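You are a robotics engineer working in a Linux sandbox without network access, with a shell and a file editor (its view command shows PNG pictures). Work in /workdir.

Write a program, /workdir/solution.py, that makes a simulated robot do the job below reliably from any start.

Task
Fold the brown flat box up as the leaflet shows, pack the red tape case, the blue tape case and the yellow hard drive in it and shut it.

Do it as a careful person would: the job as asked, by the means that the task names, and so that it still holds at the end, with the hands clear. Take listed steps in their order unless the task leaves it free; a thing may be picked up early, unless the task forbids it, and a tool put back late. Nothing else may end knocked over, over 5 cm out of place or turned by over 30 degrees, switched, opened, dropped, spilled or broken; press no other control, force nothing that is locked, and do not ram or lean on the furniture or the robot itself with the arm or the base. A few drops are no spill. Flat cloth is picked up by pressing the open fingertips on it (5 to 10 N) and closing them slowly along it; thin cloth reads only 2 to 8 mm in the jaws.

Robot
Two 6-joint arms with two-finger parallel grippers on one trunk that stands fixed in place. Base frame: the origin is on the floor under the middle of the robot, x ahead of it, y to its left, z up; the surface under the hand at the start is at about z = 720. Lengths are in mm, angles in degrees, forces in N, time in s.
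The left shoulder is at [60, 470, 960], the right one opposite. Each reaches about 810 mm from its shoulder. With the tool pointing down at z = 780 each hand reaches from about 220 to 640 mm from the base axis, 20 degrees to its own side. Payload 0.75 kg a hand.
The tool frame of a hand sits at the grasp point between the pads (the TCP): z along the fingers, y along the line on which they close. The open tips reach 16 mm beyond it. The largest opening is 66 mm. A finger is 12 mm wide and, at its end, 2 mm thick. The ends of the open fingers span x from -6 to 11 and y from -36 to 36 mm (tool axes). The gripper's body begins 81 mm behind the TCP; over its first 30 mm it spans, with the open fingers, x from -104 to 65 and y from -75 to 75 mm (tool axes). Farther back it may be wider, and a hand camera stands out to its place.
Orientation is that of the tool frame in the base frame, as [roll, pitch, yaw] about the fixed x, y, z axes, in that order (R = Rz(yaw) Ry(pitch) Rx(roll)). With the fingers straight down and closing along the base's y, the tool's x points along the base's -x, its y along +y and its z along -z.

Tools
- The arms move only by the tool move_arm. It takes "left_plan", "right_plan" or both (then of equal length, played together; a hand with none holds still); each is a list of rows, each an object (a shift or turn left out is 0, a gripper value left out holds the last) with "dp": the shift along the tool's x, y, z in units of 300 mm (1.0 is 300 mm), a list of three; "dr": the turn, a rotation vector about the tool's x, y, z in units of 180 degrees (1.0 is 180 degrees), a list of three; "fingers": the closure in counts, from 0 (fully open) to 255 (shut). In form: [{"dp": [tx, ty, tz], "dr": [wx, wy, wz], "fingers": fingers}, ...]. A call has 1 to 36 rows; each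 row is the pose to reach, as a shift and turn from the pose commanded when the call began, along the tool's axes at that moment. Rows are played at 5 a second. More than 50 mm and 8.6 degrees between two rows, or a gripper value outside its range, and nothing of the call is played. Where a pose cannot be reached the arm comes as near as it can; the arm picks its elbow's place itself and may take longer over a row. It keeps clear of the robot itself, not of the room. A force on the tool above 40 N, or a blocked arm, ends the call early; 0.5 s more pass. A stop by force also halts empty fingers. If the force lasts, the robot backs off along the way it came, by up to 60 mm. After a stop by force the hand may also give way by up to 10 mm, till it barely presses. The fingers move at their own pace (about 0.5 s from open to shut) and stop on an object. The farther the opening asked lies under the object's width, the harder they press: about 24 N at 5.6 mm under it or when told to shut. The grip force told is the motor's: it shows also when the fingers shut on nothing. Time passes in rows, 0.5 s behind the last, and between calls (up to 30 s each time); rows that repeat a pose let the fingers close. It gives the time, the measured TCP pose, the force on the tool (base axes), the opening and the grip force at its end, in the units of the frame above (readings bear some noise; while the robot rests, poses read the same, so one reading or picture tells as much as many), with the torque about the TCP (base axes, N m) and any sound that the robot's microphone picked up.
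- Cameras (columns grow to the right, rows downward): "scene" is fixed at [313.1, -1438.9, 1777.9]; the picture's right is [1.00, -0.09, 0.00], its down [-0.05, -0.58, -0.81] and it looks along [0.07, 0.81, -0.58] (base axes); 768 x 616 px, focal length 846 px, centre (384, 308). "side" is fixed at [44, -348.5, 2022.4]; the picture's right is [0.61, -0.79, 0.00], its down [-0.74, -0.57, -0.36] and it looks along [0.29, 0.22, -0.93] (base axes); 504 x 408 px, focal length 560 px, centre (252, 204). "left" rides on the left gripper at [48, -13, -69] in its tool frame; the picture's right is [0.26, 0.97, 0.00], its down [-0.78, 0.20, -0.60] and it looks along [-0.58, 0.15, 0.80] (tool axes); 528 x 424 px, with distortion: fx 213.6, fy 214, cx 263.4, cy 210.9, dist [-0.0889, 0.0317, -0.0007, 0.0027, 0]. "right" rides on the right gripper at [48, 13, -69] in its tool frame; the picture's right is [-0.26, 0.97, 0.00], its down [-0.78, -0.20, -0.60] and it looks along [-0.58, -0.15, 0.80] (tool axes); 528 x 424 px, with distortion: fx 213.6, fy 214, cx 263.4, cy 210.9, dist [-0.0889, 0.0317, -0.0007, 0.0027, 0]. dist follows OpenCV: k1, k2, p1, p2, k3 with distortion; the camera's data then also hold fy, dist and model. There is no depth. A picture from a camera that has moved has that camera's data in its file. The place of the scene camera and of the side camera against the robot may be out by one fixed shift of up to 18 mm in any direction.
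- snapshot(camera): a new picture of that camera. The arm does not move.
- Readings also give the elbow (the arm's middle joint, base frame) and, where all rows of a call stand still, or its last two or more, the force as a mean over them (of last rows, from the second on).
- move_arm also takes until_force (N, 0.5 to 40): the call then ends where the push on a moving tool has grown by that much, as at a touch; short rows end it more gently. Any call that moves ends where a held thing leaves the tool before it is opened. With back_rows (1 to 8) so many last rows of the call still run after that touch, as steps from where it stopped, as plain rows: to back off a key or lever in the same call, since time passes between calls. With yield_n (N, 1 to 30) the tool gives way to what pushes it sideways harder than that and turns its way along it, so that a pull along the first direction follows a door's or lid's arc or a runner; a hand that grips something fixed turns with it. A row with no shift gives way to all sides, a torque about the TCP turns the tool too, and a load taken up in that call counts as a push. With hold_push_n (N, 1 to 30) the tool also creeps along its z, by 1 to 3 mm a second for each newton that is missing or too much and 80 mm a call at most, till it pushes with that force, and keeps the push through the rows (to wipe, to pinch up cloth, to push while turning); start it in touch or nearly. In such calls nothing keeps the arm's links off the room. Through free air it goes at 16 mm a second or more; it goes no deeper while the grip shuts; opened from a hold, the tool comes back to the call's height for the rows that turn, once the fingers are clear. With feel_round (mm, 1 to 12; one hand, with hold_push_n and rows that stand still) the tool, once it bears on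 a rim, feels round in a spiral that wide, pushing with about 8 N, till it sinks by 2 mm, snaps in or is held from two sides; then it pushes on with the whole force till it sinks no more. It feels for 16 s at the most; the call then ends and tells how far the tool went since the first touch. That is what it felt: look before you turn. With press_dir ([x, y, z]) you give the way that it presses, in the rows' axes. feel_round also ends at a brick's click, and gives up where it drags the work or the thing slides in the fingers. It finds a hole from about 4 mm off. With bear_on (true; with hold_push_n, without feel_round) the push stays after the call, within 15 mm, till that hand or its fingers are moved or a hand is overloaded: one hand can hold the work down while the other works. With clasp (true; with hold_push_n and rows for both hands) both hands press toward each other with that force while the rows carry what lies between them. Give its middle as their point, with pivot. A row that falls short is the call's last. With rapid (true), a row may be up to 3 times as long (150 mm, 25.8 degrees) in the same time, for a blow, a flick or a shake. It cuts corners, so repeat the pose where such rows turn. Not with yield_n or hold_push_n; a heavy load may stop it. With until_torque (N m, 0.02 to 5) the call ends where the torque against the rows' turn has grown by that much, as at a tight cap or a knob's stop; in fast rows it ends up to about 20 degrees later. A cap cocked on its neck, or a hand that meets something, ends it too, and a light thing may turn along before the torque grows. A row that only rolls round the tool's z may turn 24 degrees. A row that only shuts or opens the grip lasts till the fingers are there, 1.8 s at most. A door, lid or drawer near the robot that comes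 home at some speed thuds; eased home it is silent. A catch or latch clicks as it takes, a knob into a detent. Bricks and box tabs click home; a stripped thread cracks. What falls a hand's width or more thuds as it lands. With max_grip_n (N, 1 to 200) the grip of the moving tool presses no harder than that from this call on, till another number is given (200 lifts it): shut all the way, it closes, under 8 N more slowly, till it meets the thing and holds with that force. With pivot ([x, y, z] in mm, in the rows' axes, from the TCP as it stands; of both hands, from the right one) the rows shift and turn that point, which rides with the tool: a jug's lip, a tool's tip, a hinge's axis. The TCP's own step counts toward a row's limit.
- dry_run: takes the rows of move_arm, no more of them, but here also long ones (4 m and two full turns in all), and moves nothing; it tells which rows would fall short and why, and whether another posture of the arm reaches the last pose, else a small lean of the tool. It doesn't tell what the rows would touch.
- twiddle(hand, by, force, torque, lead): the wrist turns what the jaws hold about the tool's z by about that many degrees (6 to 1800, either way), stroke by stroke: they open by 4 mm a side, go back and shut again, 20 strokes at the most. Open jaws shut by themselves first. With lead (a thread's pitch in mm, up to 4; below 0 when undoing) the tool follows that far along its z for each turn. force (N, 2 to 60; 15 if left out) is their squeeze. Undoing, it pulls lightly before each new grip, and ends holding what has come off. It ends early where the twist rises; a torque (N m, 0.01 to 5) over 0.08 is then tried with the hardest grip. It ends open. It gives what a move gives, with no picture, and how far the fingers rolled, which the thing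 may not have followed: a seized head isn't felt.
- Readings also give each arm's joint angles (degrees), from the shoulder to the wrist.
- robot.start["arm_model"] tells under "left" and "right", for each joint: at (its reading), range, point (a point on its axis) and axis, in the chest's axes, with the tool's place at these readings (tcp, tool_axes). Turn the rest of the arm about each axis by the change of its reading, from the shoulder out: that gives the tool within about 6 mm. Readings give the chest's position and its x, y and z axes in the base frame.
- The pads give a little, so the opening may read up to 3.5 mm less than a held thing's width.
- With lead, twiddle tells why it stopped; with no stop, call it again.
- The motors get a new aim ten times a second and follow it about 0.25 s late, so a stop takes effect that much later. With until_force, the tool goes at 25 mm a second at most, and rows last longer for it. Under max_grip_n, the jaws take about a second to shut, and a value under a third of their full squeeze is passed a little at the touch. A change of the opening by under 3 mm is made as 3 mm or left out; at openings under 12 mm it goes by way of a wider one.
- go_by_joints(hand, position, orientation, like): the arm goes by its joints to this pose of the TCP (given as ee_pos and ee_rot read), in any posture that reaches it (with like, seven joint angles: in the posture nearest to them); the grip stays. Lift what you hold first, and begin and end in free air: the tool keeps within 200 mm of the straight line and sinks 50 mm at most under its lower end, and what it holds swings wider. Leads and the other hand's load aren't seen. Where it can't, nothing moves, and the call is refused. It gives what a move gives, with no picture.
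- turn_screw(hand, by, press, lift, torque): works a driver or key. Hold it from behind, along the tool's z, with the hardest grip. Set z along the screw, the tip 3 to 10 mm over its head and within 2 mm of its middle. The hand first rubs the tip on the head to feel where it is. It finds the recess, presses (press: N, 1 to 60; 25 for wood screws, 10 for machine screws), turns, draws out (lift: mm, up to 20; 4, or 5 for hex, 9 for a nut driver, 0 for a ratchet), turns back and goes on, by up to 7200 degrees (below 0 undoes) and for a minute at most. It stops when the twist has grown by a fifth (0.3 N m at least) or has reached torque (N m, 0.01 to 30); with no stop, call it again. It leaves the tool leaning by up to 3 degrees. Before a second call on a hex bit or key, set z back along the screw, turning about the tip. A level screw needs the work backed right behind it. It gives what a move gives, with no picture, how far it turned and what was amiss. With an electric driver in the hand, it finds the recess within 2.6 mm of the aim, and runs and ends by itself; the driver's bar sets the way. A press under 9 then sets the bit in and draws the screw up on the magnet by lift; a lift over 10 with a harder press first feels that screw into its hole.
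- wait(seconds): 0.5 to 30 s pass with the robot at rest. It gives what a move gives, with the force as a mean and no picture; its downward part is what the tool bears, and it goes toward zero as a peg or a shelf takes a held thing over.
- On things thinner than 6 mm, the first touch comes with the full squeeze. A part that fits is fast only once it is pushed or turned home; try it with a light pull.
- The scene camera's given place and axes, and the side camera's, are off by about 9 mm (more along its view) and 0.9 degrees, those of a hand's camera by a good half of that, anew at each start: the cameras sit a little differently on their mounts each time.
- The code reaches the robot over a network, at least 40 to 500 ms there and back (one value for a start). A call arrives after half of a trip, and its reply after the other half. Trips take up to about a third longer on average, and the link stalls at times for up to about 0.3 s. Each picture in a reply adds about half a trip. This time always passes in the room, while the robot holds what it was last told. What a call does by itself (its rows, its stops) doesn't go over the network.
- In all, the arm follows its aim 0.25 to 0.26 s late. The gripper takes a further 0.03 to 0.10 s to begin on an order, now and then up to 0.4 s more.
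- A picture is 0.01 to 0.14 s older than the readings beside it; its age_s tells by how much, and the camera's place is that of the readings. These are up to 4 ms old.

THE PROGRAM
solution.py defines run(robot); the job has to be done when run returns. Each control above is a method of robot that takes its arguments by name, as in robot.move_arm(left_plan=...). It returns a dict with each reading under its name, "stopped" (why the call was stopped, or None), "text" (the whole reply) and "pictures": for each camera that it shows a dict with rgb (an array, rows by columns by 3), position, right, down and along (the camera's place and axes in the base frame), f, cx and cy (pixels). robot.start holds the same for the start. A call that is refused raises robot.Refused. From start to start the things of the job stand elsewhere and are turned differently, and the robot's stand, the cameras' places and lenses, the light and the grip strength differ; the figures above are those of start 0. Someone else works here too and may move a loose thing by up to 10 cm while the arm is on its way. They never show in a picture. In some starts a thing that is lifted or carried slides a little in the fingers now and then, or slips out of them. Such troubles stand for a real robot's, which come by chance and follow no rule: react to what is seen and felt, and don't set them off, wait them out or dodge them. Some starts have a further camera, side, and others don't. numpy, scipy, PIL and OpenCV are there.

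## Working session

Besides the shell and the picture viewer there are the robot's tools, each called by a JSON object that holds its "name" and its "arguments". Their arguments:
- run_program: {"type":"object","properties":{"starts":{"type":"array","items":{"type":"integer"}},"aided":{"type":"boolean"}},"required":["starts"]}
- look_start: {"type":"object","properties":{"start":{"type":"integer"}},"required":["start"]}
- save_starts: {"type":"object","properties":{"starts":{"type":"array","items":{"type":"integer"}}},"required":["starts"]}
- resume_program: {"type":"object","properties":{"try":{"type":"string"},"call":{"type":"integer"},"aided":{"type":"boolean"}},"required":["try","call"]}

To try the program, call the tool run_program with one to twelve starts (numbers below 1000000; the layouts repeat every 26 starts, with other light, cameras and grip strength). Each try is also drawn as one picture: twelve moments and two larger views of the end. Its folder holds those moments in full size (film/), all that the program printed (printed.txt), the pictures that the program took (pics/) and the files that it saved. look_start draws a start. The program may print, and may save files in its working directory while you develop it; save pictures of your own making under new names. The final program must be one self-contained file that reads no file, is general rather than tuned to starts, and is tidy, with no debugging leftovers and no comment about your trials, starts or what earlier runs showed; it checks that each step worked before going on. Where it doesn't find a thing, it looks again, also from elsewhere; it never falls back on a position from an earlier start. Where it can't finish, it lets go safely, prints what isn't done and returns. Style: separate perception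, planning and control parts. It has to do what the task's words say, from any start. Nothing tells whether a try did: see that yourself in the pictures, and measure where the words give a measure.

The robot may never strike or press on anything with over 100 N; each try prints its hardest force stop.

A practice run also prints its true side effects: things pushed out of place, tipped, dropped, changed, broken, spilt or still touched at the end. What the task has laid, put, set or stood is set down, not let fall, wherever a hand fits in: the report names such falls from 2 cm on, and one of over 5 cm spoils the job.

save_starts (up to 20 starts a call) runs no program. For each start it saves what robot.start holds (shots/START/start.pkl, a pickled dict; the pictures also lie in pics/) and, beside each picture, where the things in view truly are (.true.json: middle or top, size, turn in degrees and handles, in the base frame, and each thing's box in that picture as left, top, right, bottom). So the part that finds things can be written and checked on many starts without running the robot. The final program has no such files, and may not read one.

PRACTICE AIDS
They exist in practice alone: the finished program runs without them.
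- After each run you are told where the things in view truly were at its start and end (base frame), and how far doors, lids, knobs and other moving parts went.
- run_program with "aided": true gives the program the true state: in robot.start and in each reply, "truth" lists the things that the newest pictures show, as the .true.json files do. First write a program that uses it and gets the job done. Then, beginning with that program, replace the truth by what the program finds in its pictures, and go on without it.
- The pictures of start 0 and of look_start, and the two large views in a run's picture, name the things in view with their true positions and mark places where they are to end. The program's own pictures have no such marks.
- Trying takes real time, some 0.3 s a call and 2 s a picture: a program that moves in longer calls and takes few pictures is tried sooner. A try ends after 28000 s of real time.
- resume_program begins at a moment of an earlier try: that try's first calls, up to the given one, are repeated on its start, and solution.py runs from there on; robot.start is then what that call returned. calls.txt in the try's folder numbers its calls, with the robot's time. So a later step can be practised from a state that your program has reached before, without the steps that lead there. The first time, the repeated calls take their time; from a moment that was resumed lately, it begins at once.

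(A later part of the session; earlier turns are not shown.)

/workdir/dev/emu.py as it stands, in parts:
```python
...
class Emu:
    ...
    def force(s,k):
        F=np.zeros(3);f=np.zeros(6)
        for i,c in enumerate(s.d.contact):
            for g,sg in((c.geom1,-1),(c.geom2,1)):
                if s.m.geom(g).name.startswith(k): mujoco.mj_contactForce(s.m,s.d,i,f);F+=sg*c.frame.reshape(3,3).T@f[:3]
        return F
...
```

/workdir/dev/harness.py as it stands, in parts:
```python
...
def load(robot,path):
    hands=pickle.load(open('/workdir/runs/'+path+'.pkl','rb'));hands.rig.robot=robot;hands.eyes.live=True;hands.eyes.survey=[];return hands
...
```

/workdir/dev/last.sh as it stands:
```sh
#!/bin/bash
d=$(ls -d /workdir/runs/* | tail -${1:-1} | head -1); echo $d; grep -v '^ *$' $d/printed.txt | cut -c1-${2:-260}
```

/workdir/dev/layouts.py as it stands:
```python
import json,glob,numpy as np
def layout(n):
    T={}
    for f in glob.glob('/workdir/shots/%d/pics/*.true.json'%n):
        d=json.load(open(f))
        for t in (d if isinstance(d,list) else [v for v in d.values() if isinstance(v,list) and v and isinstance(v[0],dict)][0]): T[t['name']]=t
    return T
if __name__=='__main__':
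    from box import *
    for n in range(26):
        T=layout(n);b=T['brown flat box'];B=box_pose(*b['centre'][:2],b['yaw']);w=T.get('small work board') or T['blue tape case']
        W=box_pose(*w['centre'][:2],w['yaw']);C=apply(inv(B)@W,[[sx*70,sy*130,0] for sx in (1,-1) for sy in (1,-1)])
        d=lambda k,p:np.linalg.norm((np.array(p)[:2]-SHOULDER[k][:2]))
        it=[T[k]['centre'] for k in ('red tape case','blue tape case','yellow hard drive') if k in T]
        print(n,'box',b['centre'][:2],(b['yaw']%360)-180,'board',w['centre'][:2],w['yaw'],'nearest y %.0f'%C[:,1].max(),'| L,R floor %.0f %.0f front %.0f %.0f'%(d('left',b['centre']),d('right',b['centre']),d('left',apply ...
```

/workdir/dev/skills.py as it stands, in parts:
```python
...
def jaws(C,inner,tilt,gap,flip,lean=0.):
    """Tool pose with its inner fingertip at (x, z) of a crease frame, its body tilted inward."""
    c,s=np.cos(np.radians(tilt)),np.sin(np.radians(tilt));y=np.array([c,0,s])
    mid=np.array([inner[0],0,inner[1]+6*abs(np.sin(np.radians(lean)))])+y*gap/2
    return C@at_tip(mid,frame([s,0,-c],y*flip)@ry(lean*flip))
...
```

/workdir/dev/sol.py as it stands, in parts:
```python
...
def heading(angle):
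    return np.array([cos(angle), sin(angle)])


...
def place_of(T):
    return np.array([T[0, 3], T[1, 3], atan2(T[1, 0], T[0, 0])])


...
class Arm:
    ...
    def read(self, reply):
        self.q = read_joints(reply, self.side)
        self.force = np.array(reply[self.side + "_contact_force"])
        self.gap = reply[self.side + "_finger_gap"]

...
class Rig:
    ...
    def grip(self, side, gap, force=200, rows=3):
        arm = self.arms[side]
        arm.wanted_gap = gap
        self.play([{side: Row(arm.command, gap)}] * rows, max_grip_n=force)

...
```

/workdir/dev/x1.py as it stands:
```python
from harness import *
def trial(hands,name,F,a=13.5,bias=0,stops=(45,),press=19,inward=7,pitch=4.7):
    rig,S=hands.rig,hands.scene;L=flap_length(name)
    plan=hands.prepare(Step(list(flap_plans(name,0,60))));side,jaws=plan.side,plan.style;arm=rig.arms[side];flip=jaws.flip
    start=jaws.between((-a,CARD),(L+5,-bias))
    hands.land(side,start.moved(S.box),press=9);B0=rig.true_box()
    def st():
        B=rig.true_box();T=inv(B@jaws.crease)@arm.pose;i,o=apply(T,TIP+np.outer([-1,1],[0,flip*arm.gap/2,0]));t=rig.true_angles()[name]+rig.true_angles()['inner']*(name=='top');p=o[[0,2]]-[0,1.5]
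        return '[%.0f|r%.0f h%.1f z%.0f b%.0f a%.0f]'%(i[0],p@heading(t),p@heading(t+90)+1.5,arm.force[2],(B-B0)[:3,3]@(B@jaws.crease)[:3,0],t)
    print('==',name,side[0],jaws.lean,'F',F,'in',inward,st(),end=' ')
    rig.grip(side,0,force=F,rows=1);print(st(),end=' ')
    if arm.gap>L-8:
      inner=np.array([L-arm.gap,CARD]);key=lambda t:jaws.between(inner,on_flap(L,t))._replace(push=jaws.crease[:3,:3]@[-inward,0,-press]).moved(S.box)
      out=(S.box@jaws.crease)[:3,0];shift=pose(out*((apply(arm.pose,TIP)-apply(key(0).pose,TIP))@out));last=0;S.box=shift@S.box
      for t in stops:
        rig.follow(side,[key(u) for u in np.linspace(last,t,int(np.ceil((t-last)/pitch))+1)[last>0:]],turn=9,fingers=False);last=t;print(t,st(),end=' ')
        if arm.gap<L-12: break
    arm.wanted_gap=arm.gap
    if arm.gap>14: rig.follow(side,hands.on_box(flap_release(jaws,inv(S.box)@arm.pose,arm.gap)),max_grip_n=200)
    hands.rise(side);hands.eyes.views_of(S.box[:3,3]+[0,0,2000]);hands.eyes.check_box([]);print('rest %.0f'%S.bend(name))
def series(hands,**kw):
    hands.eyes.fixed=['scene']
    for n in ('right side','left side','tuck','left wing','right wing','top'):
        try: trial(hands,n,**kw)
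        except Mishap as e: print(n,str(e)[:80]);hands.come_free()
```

```bash
cd /workdir; dev/last.sh 1 300; cd dev; cat > t2.py <<'E'
from pv import *
H=pickle.load(open('/workdir/runs/050_start5/stop.pkl','rb'));E=H.eyes;S=H.scene;print(len(E.survey),place_of(S.box),E.calibration.errors)
E
python3 t2.py; grep -c . ../runs/050_start5/calls.txt; head -90 ../runs/050_start5/calls.txt | awk '{print substr($4,1,1)}' | tr -d '\n'
```

```text
/workdir/runs/053_start0
== right side r 0 F 17 in 7 [-14|r48 h0.2 z21 b0 a0] [-12|r43 h0.3 z17 b2 a0] 14 [-12|r43 h0.3 z23 b2 a14] 45 [-2|r15 h10.7 z8 b1 a12] rest 9
72 t131 look box [430, -188] 178.0 rs=9
== left side r 0 F 17 in 7 [-9|r52 h0.3 z17 b0 a0] [-8|r42 h0.1 z17 b1 a0] 14 [-7|r42 h0.2 z19 b-1 a13] 45 [1|r2 h4.0 z11 b-1 a10] rest 10
== tuck r 0 F 17 in 7 [-12|r43 h0.1 z12 b0 a0] [-6|r34 h0.1 z16 b2 a0] 14 [-1|r34 h0.9 z18 b-0 a12] 45 [3|r3 h3.8 z2 b3 a6] rest 6
== left wing r -15 F 17 in 7 [-13|r42 h1.1 z16 b0 a0] [5|r34 h1.3 z14 b-1 a2] 14 [7|r13 h4.8 z23 b-2 a0] rest 0
== right wing r 15 F 17 in 7 [-16|r38 h1.4 z12 b0 a0] [-5|r36 h1.4 z21 b0 a0] 14 [1|r35 h1.4 z16 b-5 a12] 45 [1|r35 h1.3 z20 b-6 a39] rest 14
== top r 0 F 17 in 7 [-12|r54 h-0.0 z18 b0 a0] [-12|r47 h-0.2 z20 b1 a1] 14 [-12|r47 h-1.1 z16 b-1 a15] 45 [-4|r-4 h3.6 z8 b2 a1] rest 1
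4 [ 485.  -235.7  153.9] [[ -1.4  -0.8  -6.8   0.2  -0.9   0.6]
 [ -0.5  -0.3  -3.1  -0.   -0.2  -0.1]
 [  0.1  -2.6  -3.1   0.1  -0.1   0. ]
 [ -4.5  -2.3 -15.7   0.1  -0.1  -0.3]
 [ -0.3  -0.7  -0.2  -0.1   0.4  -2. ]
 [ -0.5   0.1  -0.2   0.7  -0.7   1.1]]
212
gssgsgsggsgsgsgsgsgsgsgssssssssgsgsggsgsgsgsgsgsgsgssssssssgsgsggsgsgsgsgsgsgsgssssssgsssm
```

```bash
cd /workdir; grep -v '^ *$' runs/032_start17/printed.txt | cut -c1-150 | head -40; grep -n "EDGE_PINCH\|SQUEEZE" dev/skills.py | head; sed -n '/def lift_flap/,/^def stand/p' dev/skills.py; cat dev/t_vary.py | head -20
```

```text
54 look box [392, -76] -177.0 rs=6
88 look box [402, -74] -178.0 rs=25
104 look box [403, -72] -178.0 rs=45
120 look box [401, -71] -177.0 rs=94 rfe=-42 rbe=-42
== right side 145.5 83.18227458000183
154 look box [389, -71] 172.0 ls=5
173 look box [390, -72] 172.0 ls=26
189 look box [389, -73] 171.0 ls=48
207 look box [388, -76] 172.0 ls=96 lfe=-45 lbe=-45
== left side 254.2 169.81759810447693
saved sides at call 207 t 254.2
214 r4 tip [-99 1 31] miss [-0 1 -2] F [-1 -1 1] gap 25 | box [388, -76] 172.0 
215 r2 tip [-99 2 22] miss [0 2 -3] F [1 2 2] gap 25 | box [388, -76] 172.0 
216 r3 tip [-100 2 22] miss [-0 2 -4] F [1 2 6] gap 2 | box [387, -75] 172.0 
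217 r4 tip [-101 2 23] miss [2 1 -3] F [6 5 1] gap 2 | box [405, -74] -179.0 
218 r2 tip [-100 2 23] miss [1 1 -3] F [7 6 2] gap 25 | box [405, -74] -179.0 
231 l4 tip [1 -45 12] miss [1 0 -2] F [3 -4 2] gap 0 | box [405, -74] -179.0 
232 l4 tip [1 -44 6] miss [2 1 -0] F [-3 2 19] gap 0 | box [405, -74] -179.0 
239 r4 tip [131 104 26] miss [0 -1 2] F [-2 -2 1] gap 25 | box [405, -74] -179.0 
240 r36 tip [73 34 9] miss [-0 -1 0] F [1 5 2] gap 25 | box [405, -73] -179.0 rs=89 rbe=137
241 r8 tip [73 34 9] miss [-1 -1 0] F [1 5 0] gap 25 | box [405, -73] -179.0 
246 look box [405, -73] -179.0 rbe=77
253 r4 tip [-132 105 20] miss [0 1 -2] F [0 -0 2] gap 25 | box [405, -73] -179.0 
254 r36 tip [-74 36 11] miss [0 1 -1] F [5 5 1] gap 25 | box [405, -73] -179.0 ls=92 lbe=132
255 r9 tip [-74 36 11] miss [0 1 -1] F [5 4 1] gap 25 | box [405, -73] -179.0 
260 look box [405, -73] -179.0 ls=88 lbe=74
269 r4 tip [2 0 11] miss [2 0 -2] F [3 2 2] gap 0 | box [405, -74] -179.0 
270 r4 tip [0 -2 5] miss [-0 -2 -1] F [-4 -4 21] gap 0 | box [405, -74] -179.0 
277 l4 tip [131 -104 21] miss [1 0 -0] F [3 -2 2] gap 24 | box [405, -74] -179.0 
278 l36 tip [73 -37 13] miss [-1 -1 -2] F [3 -6 3] gap 24 | box [405, -74] -179.0 rfe=134
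279 l8 tip [72 -37 13] miss [-1 -1 -2] F [2 -5 1] gap 24 | box [405, -74] -179.0 
284 look box [405, -74] -179.0 rfe=75
293 r4 tip [102 0 34] miss [0 0 0] F [-1 -0 2] gap 25 | box [405, -74] -179.0 
294 r2 tip [103 1 24] miss [1 1 -1] F [1 1 2] gap 25 | box [405, -74] -179.0 
295 r3 tip [101 0 24] miss [0 0 -2] F [-1 -0 9] gap 2 | box [404, -74] -179.0 
296 r8 tip [101 1 25] miss [0 -1 -0] F [-4 -3 -2] gap 2 | box [384, -74] -160.0 
297 r2 tip [101 1 25] miss [0 -0 -0] F [-4 -3 -1] gap 25 | box [383, -75] -160.0 
309 r4 tip [0 2 12] miss [0 2 -1] F [3 3 2] gap 0 | box [383, -75] -160.0 
310 r4 tip [-1 1 5] miss [-1 1 -1] F [-6 -2 19] gap 0 | box [383, -75] -160.0 
317 l4 tip [-130 -104 22] miss [1 -0 -2] F [4 -5 2] gap 24 | box [383, -75] -160.0 
def lift_flap(rig,side,C,L,flip,lean=0.,D=10.,top=44,squeeze=10,press=13):
    A=rig.arm[side];a=np.array([-D,CARD]);land(rig,side,between(C,a,[L+5,0],flip,lean),L+5+D,press)
    rig.grip(side,255,rows=4,max_grip_n=squeeze);report(rig,'shut',side,C)
    a[0]=L-A.gap;C=C@pose([apply(inv(C)@A.T,[2.5,0,TIP])[0]+A.gap/2-L,0,0])
    rig.move(side,[between(C,a,arc(L,th,1.5),flip,lean) for th in np.linspace(0,top,12)[1:]],turn=5,push=[0,0,-press-4],hold=8);report(rig,'roll',side,C)
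    return C,a
def set_down_flap(rig,side,C,a,L,flip,lean=0.,top=44,rest=19):
    A=rig.arm[side]
    rig.move(side,[between(C,a,arc(L,th,1.5),flip,lean) for th in np.linspace(top,rest,5)[1:]],turn=6,push=[0,0,-6])
    rig.move(side,up(A.goal,12),fingers=counts(min(A.gap+12,66)),push=[0,0,0],max_grip_n=200);rig.move(side,up(A.goal,45));report(rig,'rest',side,C)
def stand_flap(rig,side,C,L,rest,flip,lean=0.,over=35,squeeze=20,hold=4):
from exp import *
import json,glob
for s in range(0,26,2):
    r=pickle.load(open('/workdir/shots/%d/start.pkl'%s,'rb'));P=r['pictures']
    t=json.load(open(glob.glob('/workdir/shots/%d/pics/*scene.true.json'%s)[0]))['things']
    m=inv(read_pose(r,'left'))@cam_pose(P['left'])
    print(s,r['chest position'],t[0]['foot_top_z'],t[0]['size'],list(P),m[:3,3],rpy(m[:3,:3]),P['left']['f'],np.array(P['scene']['position']),P['scene']['f'],np.array(r['left_ee_pos']),np.array(r['right_ee_pos']),np.abs(fk('left',joints(r,'left'))[:3,3]-r['left_ee_pos']).max().round(1))
print({k:(v if k!='rgb' else v.shape) for k,v in P['left'].items()})
print([k for k in r])
```

```bash
cd /workdir; python3 - <<'E'
s=open('dev/x1.py').read()
s=s.replace("press=19,inward=7,pitch=4.7)","press=19,inward=7,pitch=4.7,F0=13)").replace("force=F,rows=1","force=F0,rows=1").replace("turn=9,fingers=False);last=t","turn=9,fingers=False,max_grip_n=F if last else F0);last=t")
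open('dev/x1.py','w').write(s)
E
cat > solution.py <<'E'
import sys; sys.path.insert(0,'/workdir/dev')
from x1 import *
@guard
def run(robot):
    series(load(robot,'050_start0/s0'),F=20,stops=(7,15,22,29,36,44),press=23,inward=9)
E
```

```text
(no output)
```

{"name": "resume_program", "arguments": {"try": "050_start0", "call": 43, "aided": true}}

```text
start 0: the program ran to its end; ended at 247 s after 87 calls; force stops 2, the hardest at 40 N; side effects: none; picture: runs/054_start0/film.png
truly, at the start (base frame, mm): brown flat box middle [446.0, -185.0, 721.0], turned 179.0 degrees; red tape case middle [406.0, 112.0, 740.0], turned 160.0 degrees; brown flat box inside top [446.0, -187.0, 723.0], turned 179.0 degrees; blue tape case middle [435.0, 192.0, 740.0], turned 160.0 degrees; yellow hard drive middle [465.0, 272.0, 740.0], turned 160.0 degrees; small work board middle [435.0, 192.0, 726.0], turned 160.0 degrees; brown flat box inner wall middle [447.0, -38.0, 721.0], turned to 0.0 degrees (shut 90.0, open 0.0); brown flat box wall top middle [447.0, -62.0, 721.0], turned to -0.0 degrees (shut 90.0, open 0.0); brown flat box right side middle [322.0, -184.0, 721.0], turned to 0.0 degrees (shut 90.0, open 0.0); brown flat box front wall middle [447.0, -87.0, 721.0], turned to -0.0 degrees (shut 90.0, open 0.0); brown flat box right front ear middle [324.0, -84.0, 721.0], turned to -0.0 degrees (shut 90.0, open 0.0); brown flat box right back ear middle [322.0, -282.0, 721.0], turned to 0.0 degrees (shut 90.0, open 0.0); brown flat box back wall middle [445.0, -284.0, 721.0], turned to -0.0 degrees (shut 90.0, open 0.0); brown flat box left front ear middle [570.0, -86.0, 721.0], turned to -0.0 degrees (shut 90.0, open 0.0); brown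 flat box right lid wing middle [330.0, -378.0, 721.0], turned to 0.0 degrees (shut 90.0, open 0.0); brown flat box left side middle [569.0, -187.0, 721.0], turned to 0.0 degrees (shut 90.0, open 0.0)
truly, at the end (base frame, mm): brown flat box middle [439.0, -179.0, 722.0], turned 179.0 degrees; red tape case middle [406.0, 112.0, 740.0], turned 160.0 degrees; brown flat box inside top [439.0, -181.0, 723.0], turned 179.0 degrees; blue tape case middle [435.0, 192.0, 740.0], turned 160.0 degrees; yellow hard drive middle [465.0, 272.0, 740.0], turned 160.0 degrees; brown flat box wall top middle [442.0, -56.0, 722.0], turned to 1.6 degrees (shut 90.0, open 0.0); brown flat box inner wall middle [442.0, -32.0, 722.0], turned to 0.5 degrees (shut 90.0, open 0.0); brown flat box front wall middle [441.0, -81.0, 722.0], turned to -0.0 degrees (shut 90.0, open 0.0); brown flat box right front ear middle [318.0, -76.0, 724.0], turned to -0.0 degrees (shut 90.0, open 0.0); brown flat box left front ear middle [564.0, -82.0, 725.0], turned to 0.2 degrees (shut 90.0, open 0.0); brown flat box right side middle [316.0, -177.0, 724.0], turned to 7.5 degrees (shut 90.0, open 0.0); brown flat box left side middle [562.0, -182.0, 725.0], turned to 8.6 degrees (shut 90.0, open 0.0); brown flat box back wall middle [437.0, -278.0, 721.0], turned to 0.0 degrees (shut 90.0, open 0.0); small work board middle [435.0, 192.0, 726.0], turned 160.0 degrees; brown flat box right back ear middle [314.0, -274.0, 724.0], turned to 0.0 degrees (shut 90.0, open 0.0); brown flat box left back ear middle [559.0, -280.0, 725.0], turned to 0.2 degrees (shut 90.0, open 0.0)
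truly, parts that move: brown flat box inner wall turns from 90 (shut) to 0 (open) degrees: 0 at the start, -0.1 to 11.9 on the way, 0.5 at the end; brown flat box wall top turns from 90 (shut) to 0 (open) degrees: -0 at the start, -0 to 11.9 on the way, 1.6 at the end; brown flat box right side turns from 90 (shut) to 0 (open) degrees: 0 at the start, 0 to 21.8 on the way, 7.5 at the end; brown flat box front wall turns from 90 (shut) to 0 (open) degrees: -0 at the start, -0.2 to 0.5 on the way, -0 at the end; brown flat box right front ear turns from 90 (shut) to 0 (open) degrees: -0 at the start, -0 to -0 on the way, -0 at the end; brown flat box right back ear turns from 90 (shut) to 0 (open) degrees: 0 at the start, 0 to 0.1 on the way, 0 at the end; brown flat box back wall turns from 90 (shut) to 0 (open) degrees: -0 at the start, -0.1 to 0.2 on the way, 0 at the end; brown flat box left front ear turns from 90 (shut) to 0 (open) degrees: -0 at the start, -0 to 0.2 on the way, 0.2 at the end
```

```bash
cd /workdir; dev/last.sh 1 400
```

```text
/workdir/runs/054_start0
== right side r 0 F 20 in 9 [-13|r49 h0.2 z14 b0 a0] [-13|r43 h0.4 z16 b2 a0] 7 [-13|r43 h0.1 z25 b2 a7] 15 [-12|r43 h0.1 z24 b1 a14] 22 [-12|r43 h0.0 z25 b1 a22] 29 [-1|r13 h6.6 z10 b3 a7] TEXT 58 stopped in row 2 (right hand): the force on the tool passed its limit at 40 N (the readings are from after the stop); the commanded pose is now the measured one
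right side a move ended early: stopped in row 2 (right hand): the force on the tool passed 
== left side r 0 F 20 in 9 [-12|r49 h-0.3 z20 b0 a0] [-12|r42 h-0.1 z19 b3 a0] 7 [-11|r42 h-0.1 z25 b1 a6] 15 [-11|r41 h0.2 z24 b0 a14] 22 [-11|r42 h0.1 z25 b-0 a22] TEXT 72 stopped in row 2 (right hand): the force on the tool passed its limit at 40 N (the readings are from after the stop); the commanded pose is now the measured one
left side a move ended early: stopped in row 2 (right hand): the force on the tool passed 
== tuck r 0 F 20 in 9 [-12|r43 h-0.2 z17 b0 a0] [-10|r34 h-0.2 z17 b3 a0] 7 [-8|r34 h0.0 z17 b3 a6] 15 [-4|r13 h5.0 z14 b2 a1] rest 1
== left wing r -15 F 20 in 9 [-12|r42 h0.9 z18 b0 a0] [-10|r34 h1.1 z18 b2 a0] 7 [-9|r34 h1.2 z22 b-1 a6] 15 [-9|r33 h1.3 z25 b-1 a14] 22 [-9|r33 h1.3 z24 b-1 a20] 29 [1|r34 h1.1 z24 b-4 a23] 36 [0|r34 h1.3 z24 b-4 a29] 44 [-0|r33 h1.7 z23 b-4 a35] rest 12
== right wing r 15 F 20 in 9 [-15|r39 h1.4 z11 b0 a0] [-8|r35 h1.1 z21 b2 a0] 7 [-6|r35 h0.8 z20 b-1 a6] 15 [1|r35 h0.9 z20 b-5 a13] 22 [6|r15 h6.7 z5 b-4 a1] rest 1
== top r 0 F 20 in 9 [-13|r53 h0.1 z16 b0 a0] [-13|r48 h-0.3 z17 b2 a0] 7 [-13|r47 h-0.6 z24 b-0 a7] 15 [-13|r47 h-1.3 z24 b-0 a16] 22 [-13|r47 h-1.6 z25 b0 a24] 29 [-4|r-1 h4.1 z22 b2 a2] rest 2
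```

```bash
cd /workdir; python3 - <<'E'
s=open('dev/x1.py').read()
s=s.replace("rig.grip(side,0,force=F0,rows=1)","rig.grip(side,L-7,force=F0,rows=5)").replace("if arm.gap>L-8:","if arm.gap>L-5:").replace("if arm.gap<L-12: break","if arm.gap<L-5.5: break")
s=s.replace("'[%.0f|r%.0f h%.1f z%.0f b%.0f a%.0f]'%(i[0],p@heading(t),p@heading(t+90)+1.5,arm.force[2],(B-B0)[:3,3]@(B@jaws.crease)[:3,0],t)","'[%.1f h%.1f g%.0f z%.0f a%.0f]'%(L-arm.gap,p@heading(t+90)+1.5,rig.last[side+'_grasp_force'],arm.force[2],t)")
open('dev/x1.py','w').write(s)
E
cat > solution.py <<'E'
import sys; sys.path.insert(0,'/workdir/dev')
from x1 import *
@guard
def run(robot):
    series(load(robot,'050_start0/s0'),F=14,F0=14,a=4,stops=(22,34,46),press=19,inward=3)
E
```

```text
(no output)
```

{"name": "resume_program", "arguments": {"try": "050_start0", "call": 43, "aided": true}}

```text
start 0: the program ran to its end; ended at 251 s after 86 calls; force stops 0; side effects: none; picture: runs/055_start0/film.png
truly, at the start (base frame, mm): brown flat box middle [446.0, -185.0, 721.0], turned 179.0 degrees; red tape case middle [406.0, 112.0, 740.0], turned 160.0 degrees; brown flat box inside top [446.0, -187.0, 723.0], turned 179.0 degrees; blue tape case middle [435.0, 192.0, 740.0], turned 160.0 degrees; yellow hard drive middle [465.0, 272.0, 740.0], turned 160.0 degrees; small work board middle [435.0, 192.0, 726.0], turned 160.0 degrees; brown flat box inner wall middle [447.0, -38.0, 721.0], turned to 0.0 degrees (shut 90.0, open 0.0); brown flat box wall top middle [447.0, -62.0, 721.0], turned to -0.0 degrees (shut 90.0, open 0.0); brown flat box right side middle [322.0, -184.0, 721.0], turned to 0.0 degrees (shut 90.0, open 0.0); brown flat box front wall middle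 [447.0, -87.0, 721.0], turned to -0.0 degrees (shut 90.0, open 0.0); brown flat box right front ear middle [324.0, -84.0, 721.0], turned to -0.0 degrees (shut 90.0, open 0.0); brown flat box right back ear middle [322.0, -282.0, 721.0], turned to 0.0 degrees (shut 90.0, open 0.0); brown flat box back wall middle [445.0, -284.0, 721.0], turned to -0.0 degrees (shut 90.0, open 0.0); brown flat box left front ear middle [570.0, -86.0, 721.0], turned to -0.0 degrees (shut 90.0, open 0.0); brown flat box right lid wing middle [330.0, -378.0, 721.0], turned to 0.0 degrees (shut 90.0, open 0.0); brown flat box left side middle [569.0, -187.0, 721.0], turned to 0.0 degrees (shut 90.0, open 0.0)
truly, at the end (base frame, mm): brown flat box middle [444.0, -187.0, 722.0], turned 179.0 degrees; red tape case middle [406.0, 112.0, 740.0], turned 160.0 degrees; brown flat box inside top [444.0, -189.0, 723.0], turned 179.0 degrees; blue tape case middle [435.0, 192.0, 740.0], turned 160.0 degrees; yellow hard drive middle [465.0, 272.0, 740.0], turned 160.0 degrees; brown flat box inner wall middle [446.0, -40.0, 726.0], turned to 12.7 degrees (shut 90.0, open 0.0); brown flat box wall top middle [445.0, -64.0, 722.0], turned to 0.5 degrees (shut 90.0, open 0.0); brown flat box front wall middle [445.0, -89.0, 722.0], turned to -0.1 degrees (shut 90.0, open 0.0); brown flat box right front ear middle [323.0, -85.0, 728.0], turned to -0.0 degrees (shut 90.0, open 0.0); brown flat box left front ear middle [567.0, -89.0, 728.0], turned to -0.0 degrees (shut 90.0, open 0.0); brown flat box right side middle [322.0, -185.0, 729.0], turned to 18.8 degrees (shut 90.0, open 0.0); brown flat box left side middle [566.0, -189.0, 728.0], turned to 18.0 degrees (shut 90.0, open 0.0); small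 work board middle [435.0, 192.0, 726.0], turned 160.0 degrees; brown flat box back wall middle [442.0, -285.0, 722.0], turned to 0.0 degrees (shut 90.0, open 0.0); brown flat box right back ear middle [320.0, -283.0, 728.0], turned to 0.1 degrees (shut 90.0, open 0.0); brown flat box left back ear middle [564.0, -286.0, 728.0], turned to 0.1 degrees (shut 90.0, open 0.0)
truly, parts that move: brown flat box inner wall turns from 90 (shut) to 0 (open) degrees: 0 at the start, -0.1 to 34.7 on the way, 12.7 at the end; brown flat box wall top turns from 90 (shut) to 0 (open) degrees: -0 at the start, -0 to 13.2 on the way, 0.5 at the end; brown flat box right side turns from 90 (shut) to 0 (open) degrees: 0 at the start, 0 to 45.3 on the way, 18.8 at the end; brown flat box front wall turns from 90 (shut) to 0 (open) degrees: -0 at the start, -0.2 to 0.4 on the way, -0.1 at the end; brown flat box right front ear turns from 90 (shut) to 0 (open) degrees: -0 at the start, -0 to -0 on the way, -0 at the end; brown flat box right back ear turns from 90 (shut) to 0 (open) degrees: 0 at the start, 0 to 0.1 on the way, 0.1 at the end; brown flat box back wall turns from 90 (shut) to 0 (open) degrees: -0 at the start, -0.1 to 0.2 on the way, 0 at the end; brown flat box left front ear turns from 90 (shut) to 0 (open) degrees: -0 at the start, -0 to -0 on the way, -0 at the end
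```

```bash
cd /workdir; dev/last.sh 1 400
```

```text
/workdir/runs/055_start0
== right side r 0 F 14 in 3 [-8.6 h0.3 g0 z15 a0] [-0.8 h0.2 g14 z16 a0] 22 [2.7 h-0.1 g9 z22 a21] 34 [3.0 h-0.2 g9 z21 a33] 46 [3.5 h-0.1 g14 z22 a45] rest 19
== left side r 0 F 14 in 3 [-8.3 h-0.2 g0 z17 a0] [-1.6 h-0.1 g12 z17 a0] 22 [1.9 h0.7 g9 z16 a21] 34 [3.0 h1.0 g6 z17 a32] 46 [3.8 h1.4 g13 z17 a44] rest 18
== tuck r 0 F 14 in 3 [-9.2 h0.1 g0 z11 a0] [1.1 h0.2 g11 z14 a0] 22 [7.3 h11.9 g0 z21 a0] rest 0
== left wing r -15 F 14 in 3 [-9.5 h1.1 g1 z18 a0] [2.4 h1.3 g12 z18 a1] 22 [8.6 h11.8 g0 z18 a0] rest 0
== right wing r 15 F 14 in 3 [-9.2 h1.5 g0 z16 a0] [2.7 h1.3 g12 z23 a0] 22 [8.9 h12.6 g0 z18 a0] rest 0
== top r 0 F 14 in 3 [-8.3 h0.2 g0 z18 a0] [-2.4 h-0.2 g12 z20 a0] 22 [3.3 h-1.2 g8 z16 a22] 34 [3.9 h-2.1 g6 z17 a34] 46 [4.9 h-3.2 g6 z15 a47] rest 13
```

```bash
cd /workdir; python3 - <<'E'
s=open('dev/x1.py').read()
s=s.replace("rig.grip(side,L-7,force=F0,rows=5)","rig.grip(side,0,force=F0,rows=1)")
s=s.replace("      for t in stops:\n","      for t in stops:\n        if last==stops[0]: arm.wanted_gap=arm.gap-under\n").replace("F0=13)","F0=13,under=4)")
open('dev/x1.py','w').write(s)
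E
cat > solution.py <<'E'
import sys; sys.path.insert(0,'/workdir/dev')
from x1 import *
@guard
def run(robot):
    series(load(robot,'050_start0/s0'),F=200,F0=11,a=7,stops=(5,14,22,34,46),press=21,inward=4,under=4)
E
```

```text
(no output)
```

{"name": "resume_program", "arguments": {"try": "050_start0", "call": 43, "aided": true}}

```text
start 0: the program ran to its end; ended at 266 s after 102 calls; force stops 0; side effects: none; picture: runs/056_start0/film.png
truly, at the start (base frame, mm): brown flat box middle [446.0, -185.0, 721.0], turned 179.0 degrees; red tape case middle [406.0, 112.0, 740.0], turned 160.0 degrees; brown flat box inside top [446.0, -187.0, 723.0], turned 179.0 degrees; blue tape case middle [435.0, 192.0, 740.0], turned 160.0 degrees; yellow hard drive middle [465.0, 272.0, 740.0], turned 160.0 degrees; small work board middle [435.0, 192.0, 726.0], turned 160.0 degrees; brown flat box inner wall middle [447.0, -38.0, 721.0], turned to 0.0 degrees (shut 90.0, open 0.0); brown flat box wall top middle [447.0, -62.0, 721.0], turned to -0.0 degrees (shut 90.0, open 0.0); brown flat box right side middle [322.0, -184.0, 721.0], turned to 0.0 degrees (shut 90.0, open 0.0); brown flat box front wall middle [447.0, -87.0, 721.0], turned to -0.0 degrees (shut 90.0, open 0.0); brown flat box right front ear middle [324.0, -84.0, 721.0], turned to -0.0 degrees (shut 90.0, open 0.0); brown flat box right back ear middle [322.0, -282.0, 721.0], turned to 0.0 degrees (shut 90.0, open 0.0); brown flat box back wall middle [445.0, -284.0, 721.0], turned to -0.0 degrees (shut 90.0, open 0.0); brown flat box left front ear middle [570.0, -86.0, 721.0], turned to -0.0 degrees (shut 90.0, open 0.0); brown flat box right lid wing middle [330.0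, -378.0, 721.0], turned to 0.0 degrees (shut 90.0, open 0.0); brown flat box left side middle [569.0, -187.0, 721.0], turned to 0.0 degrees (shut 90.0, open 0.0)
truly, at the end (base frame, mm): brown flat box middle [444.0, -200.0, 722.0], turned 179.0 degrees; red tape case middle [406.0, 112.0, 740.0], turned 160.0 degrees; brown flat box inside top [444.0, -202.0, 723.0], turned 179.0 degrees; blue tape case middle [435.0, 192.0, 740.0], turned 160.0 degrees; yellow hard drive middle [465.0, 272.0, 740.0], turned 160.0 degrees; brown flat box inner wall middle [445.0, -53.0, 726.0], turned to -1.2 degrees (shut 90.0, open 0.0); brown flat box wall top middle [445.0, -77.0, 722.0], turned to 9.7 degrees (shut 90.0, open 0.0); brown flat box front wall middle [445.0, -102.0, 722.0], turned to -0.6 degrees (shut 90.0, open 0.0); brown flat box right front ear middle [323.0, -99.0, 729.0], turned to 0.0 degrees (shut 90.0, open 0.0); brown flat box left front ear middle [567.0, -101.0, 729.0], turned to -0.0 degrees (shut 90.0, open 0.0); brown flat box right side middle [322.0, -199.0, 729.0], turned to 18.3 degrees (shut 90.0, open 0.0); brown flat box left side middle [566.0, -202.0, 729.0], turned to 20.1 degrees (shut 90.0, open 0.0); brown flat box back wall middle [443.0, -298.0, 722.0], turned to 0.1 degrees (shut 90.0, open 0.0); small work board middle [435.0, 192.0, 726.0], turned 160.0 degrees; brown flat box right back ear middle [321.0, -296.0, 728.0], turned to 0.1 degrees (shut 90.0, open 0.0); box leaflet middle [721.0, -109.0, 853.0], turned -73.0 degrees
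truly, parts that move: brown flat box inner wall turns from 90 (shut) to 0 (open) degrees: 0 at the start, -1.2 to 14.4 on the way, -1.2 at the end; brown flat box wall top turns from 90 (shut) to 0 (open) degrees: -0 at the start, -0 to 34.4 on the way, 9.7 at the end; brown flat box right side turns from 90 (shut) to 0 (open) degrees: 0 at the start, 0 to 45.6 on the way, 18.3 at the end; brown flat box front wall turns from 90 (shut) to 0 (open) degrees: -0 at the start, -0.6 to 0.3 on the way, -0.6 at the end; brown flat box right front ear turns from 90 (shut) to 0 (open) degrees: -0 at the start, -0 to -0 on the way, 0 at the end; brown flat box right back ear turns from 90 (shut) to 0 (open) degrees: 0 at the start, 0 to 0.1 on the way, 0.1 at the end; brown flat box back wall turns from 90 (shut) to 0 (open) degrees: -0 at the start, -0.1 to 0.2 on the way, 0.1 at the end; brown flat box left front ear turns from 90 (shut) to 0 (open) degrees: -0 at the start, -0 to -0 on the way, -0 at the end
```

```bash
cd /workdir; dev/last.sh 1 400
```

```text
/workdir/runs/056_start0
== right side r 0 F 200 in 4 [-12.1 h0.1 g0 z15 a0] [-6.7 h0.2 g11 z14 a0] 5 [-4.8 h0.1 g11 z24 a5] 14 [-4.6 h0.1 g10 z24 a14] 22 [-4.0 h0.0 g9 z22 a22] 34 [-3.2 h0.1 g7 z23 a34] 46 [-2.1 h0.0 g4 z24 a46] rest 18
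== left side r 0 F 200 in 4 [-10.8 h-0.1 g0 z21 a0] [-5.1 h0.0 g11 z18 a0] 5 [-5.1 h-0.1 g10 z18 a5] 14 [-4.6 h0.1 g9 z19 a14] 22 [-4.0 h0.5 g7 z21 a22] 34 [-3.2 h0.5 g5 z22 a35] 46 [-1.9 h1.2 g5 z22 a48] rest 20
== tuck r 0 F 200 in 4 [-12.2 h-0.2 g0 z17 a0] [-3.8 h-0.3 g10 z19 a0] 5 [-2.5 h-0.2 g10 z19 a4] 14 [-1.9 h0.2 g10 z17 a14] 22 [3.2 h11.7 g0 z21 a0] 34 [4.0 h17.7 g0 z23 a0] 46 [4.8 h23.1 g0 z22 a0] rest 0
== left wing r -15 F 200 in 4 [-12.5 h0.9 g0 z18 a0] [-3.0 h1.1 g11 z18 a0] 5 [-1.7 h1.0 g11 z16 a4] 14 [-1.4 h1.4 g11 z17 a13] 22 [-1.1 h1.8 g9 z20 a21] 34 [4.0 h16.2 g0 z24 a4] 46 [5.1 h21.5 g0 z21 a4] rest 4
== right wing r 15 F 200 in 4 [-11.4 h1.4 g0 z12 a0] [-1.9 h1.4 g10 z19 a0] 5 [-0.3 h1.0 g9 z20 a4] 14 [0.2 h1.2 g8 z20 a13] 22 [0.5 h1.0 g8 z22 a21] 34 [1.0 h1.1 g6 z23 a34] 46 [2.4 h1.2 g5 z24 a45] rest 19
== top r 0 F 200 in 4 [-12.3 h0.1 g0 z15 a-0] [-7.5 h0.0 g12 z17 a0] 5 [-7.2 h-0.4 g11 z18 a5] 14 [-6.7 h-0.9 g10 z19 a15] 22 [-6.1 h-1.4 g9 z20 a24] 34 [-5.1 h-1.8 g6 z18 a36] 46 [-3.7 h-1.9 g3 z24 a49] rest 8
```

```bash
cd /workdir; ls; wc -l src/*; ls dev
```

```text
dev
pics
runs
shots
solution.py
src
start0
viz
    26 src/00_head.py
   142 src/10_geometry.py
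   148 src/20_arms.py
   128 src/30_box.py
   158 src/40_views.py
   207 src/42_shapes.py
   182 src/45_eyes.py
   433 src/50_motions.py
   259 src/55_choice.py
   205 src/60_control.py
   241 src/70_hands.py
   270 src/80_fold.py
    66 src/85_pack.py
    21 src/90_run.py
  2486 total
__pycache__
box.py
build.py
calib.py
cam.py
clear.py
ctl.py
dry.py
e1.py
e2.py
e3.py
e4.py
e5.py
e6.py
ed.py
emu.py
exp.py
f1.py
f2.py
f3.py
f4.py
f5.py
f6.py
fit0.pkl
fit0.py
fit1.py
fit2.py
fit3.py
fit4.py
fit5.py
g1.py
g2.py
g3.py
g4.py
g5.py
h1.py
harness.py
kin.py
last.sh
layouts.py
m1.py
m2.py
m3.py
mont.py
p0.py
p1.py
pv.py
see.py
skills.py
sol.py
t.py
t1.py
t2.py
t_find.py
t_leaf.py
t_ortho.py
t_sag.py
t_vary.py
v1.py
v2.py
v3.py
why.py
x1.py
```

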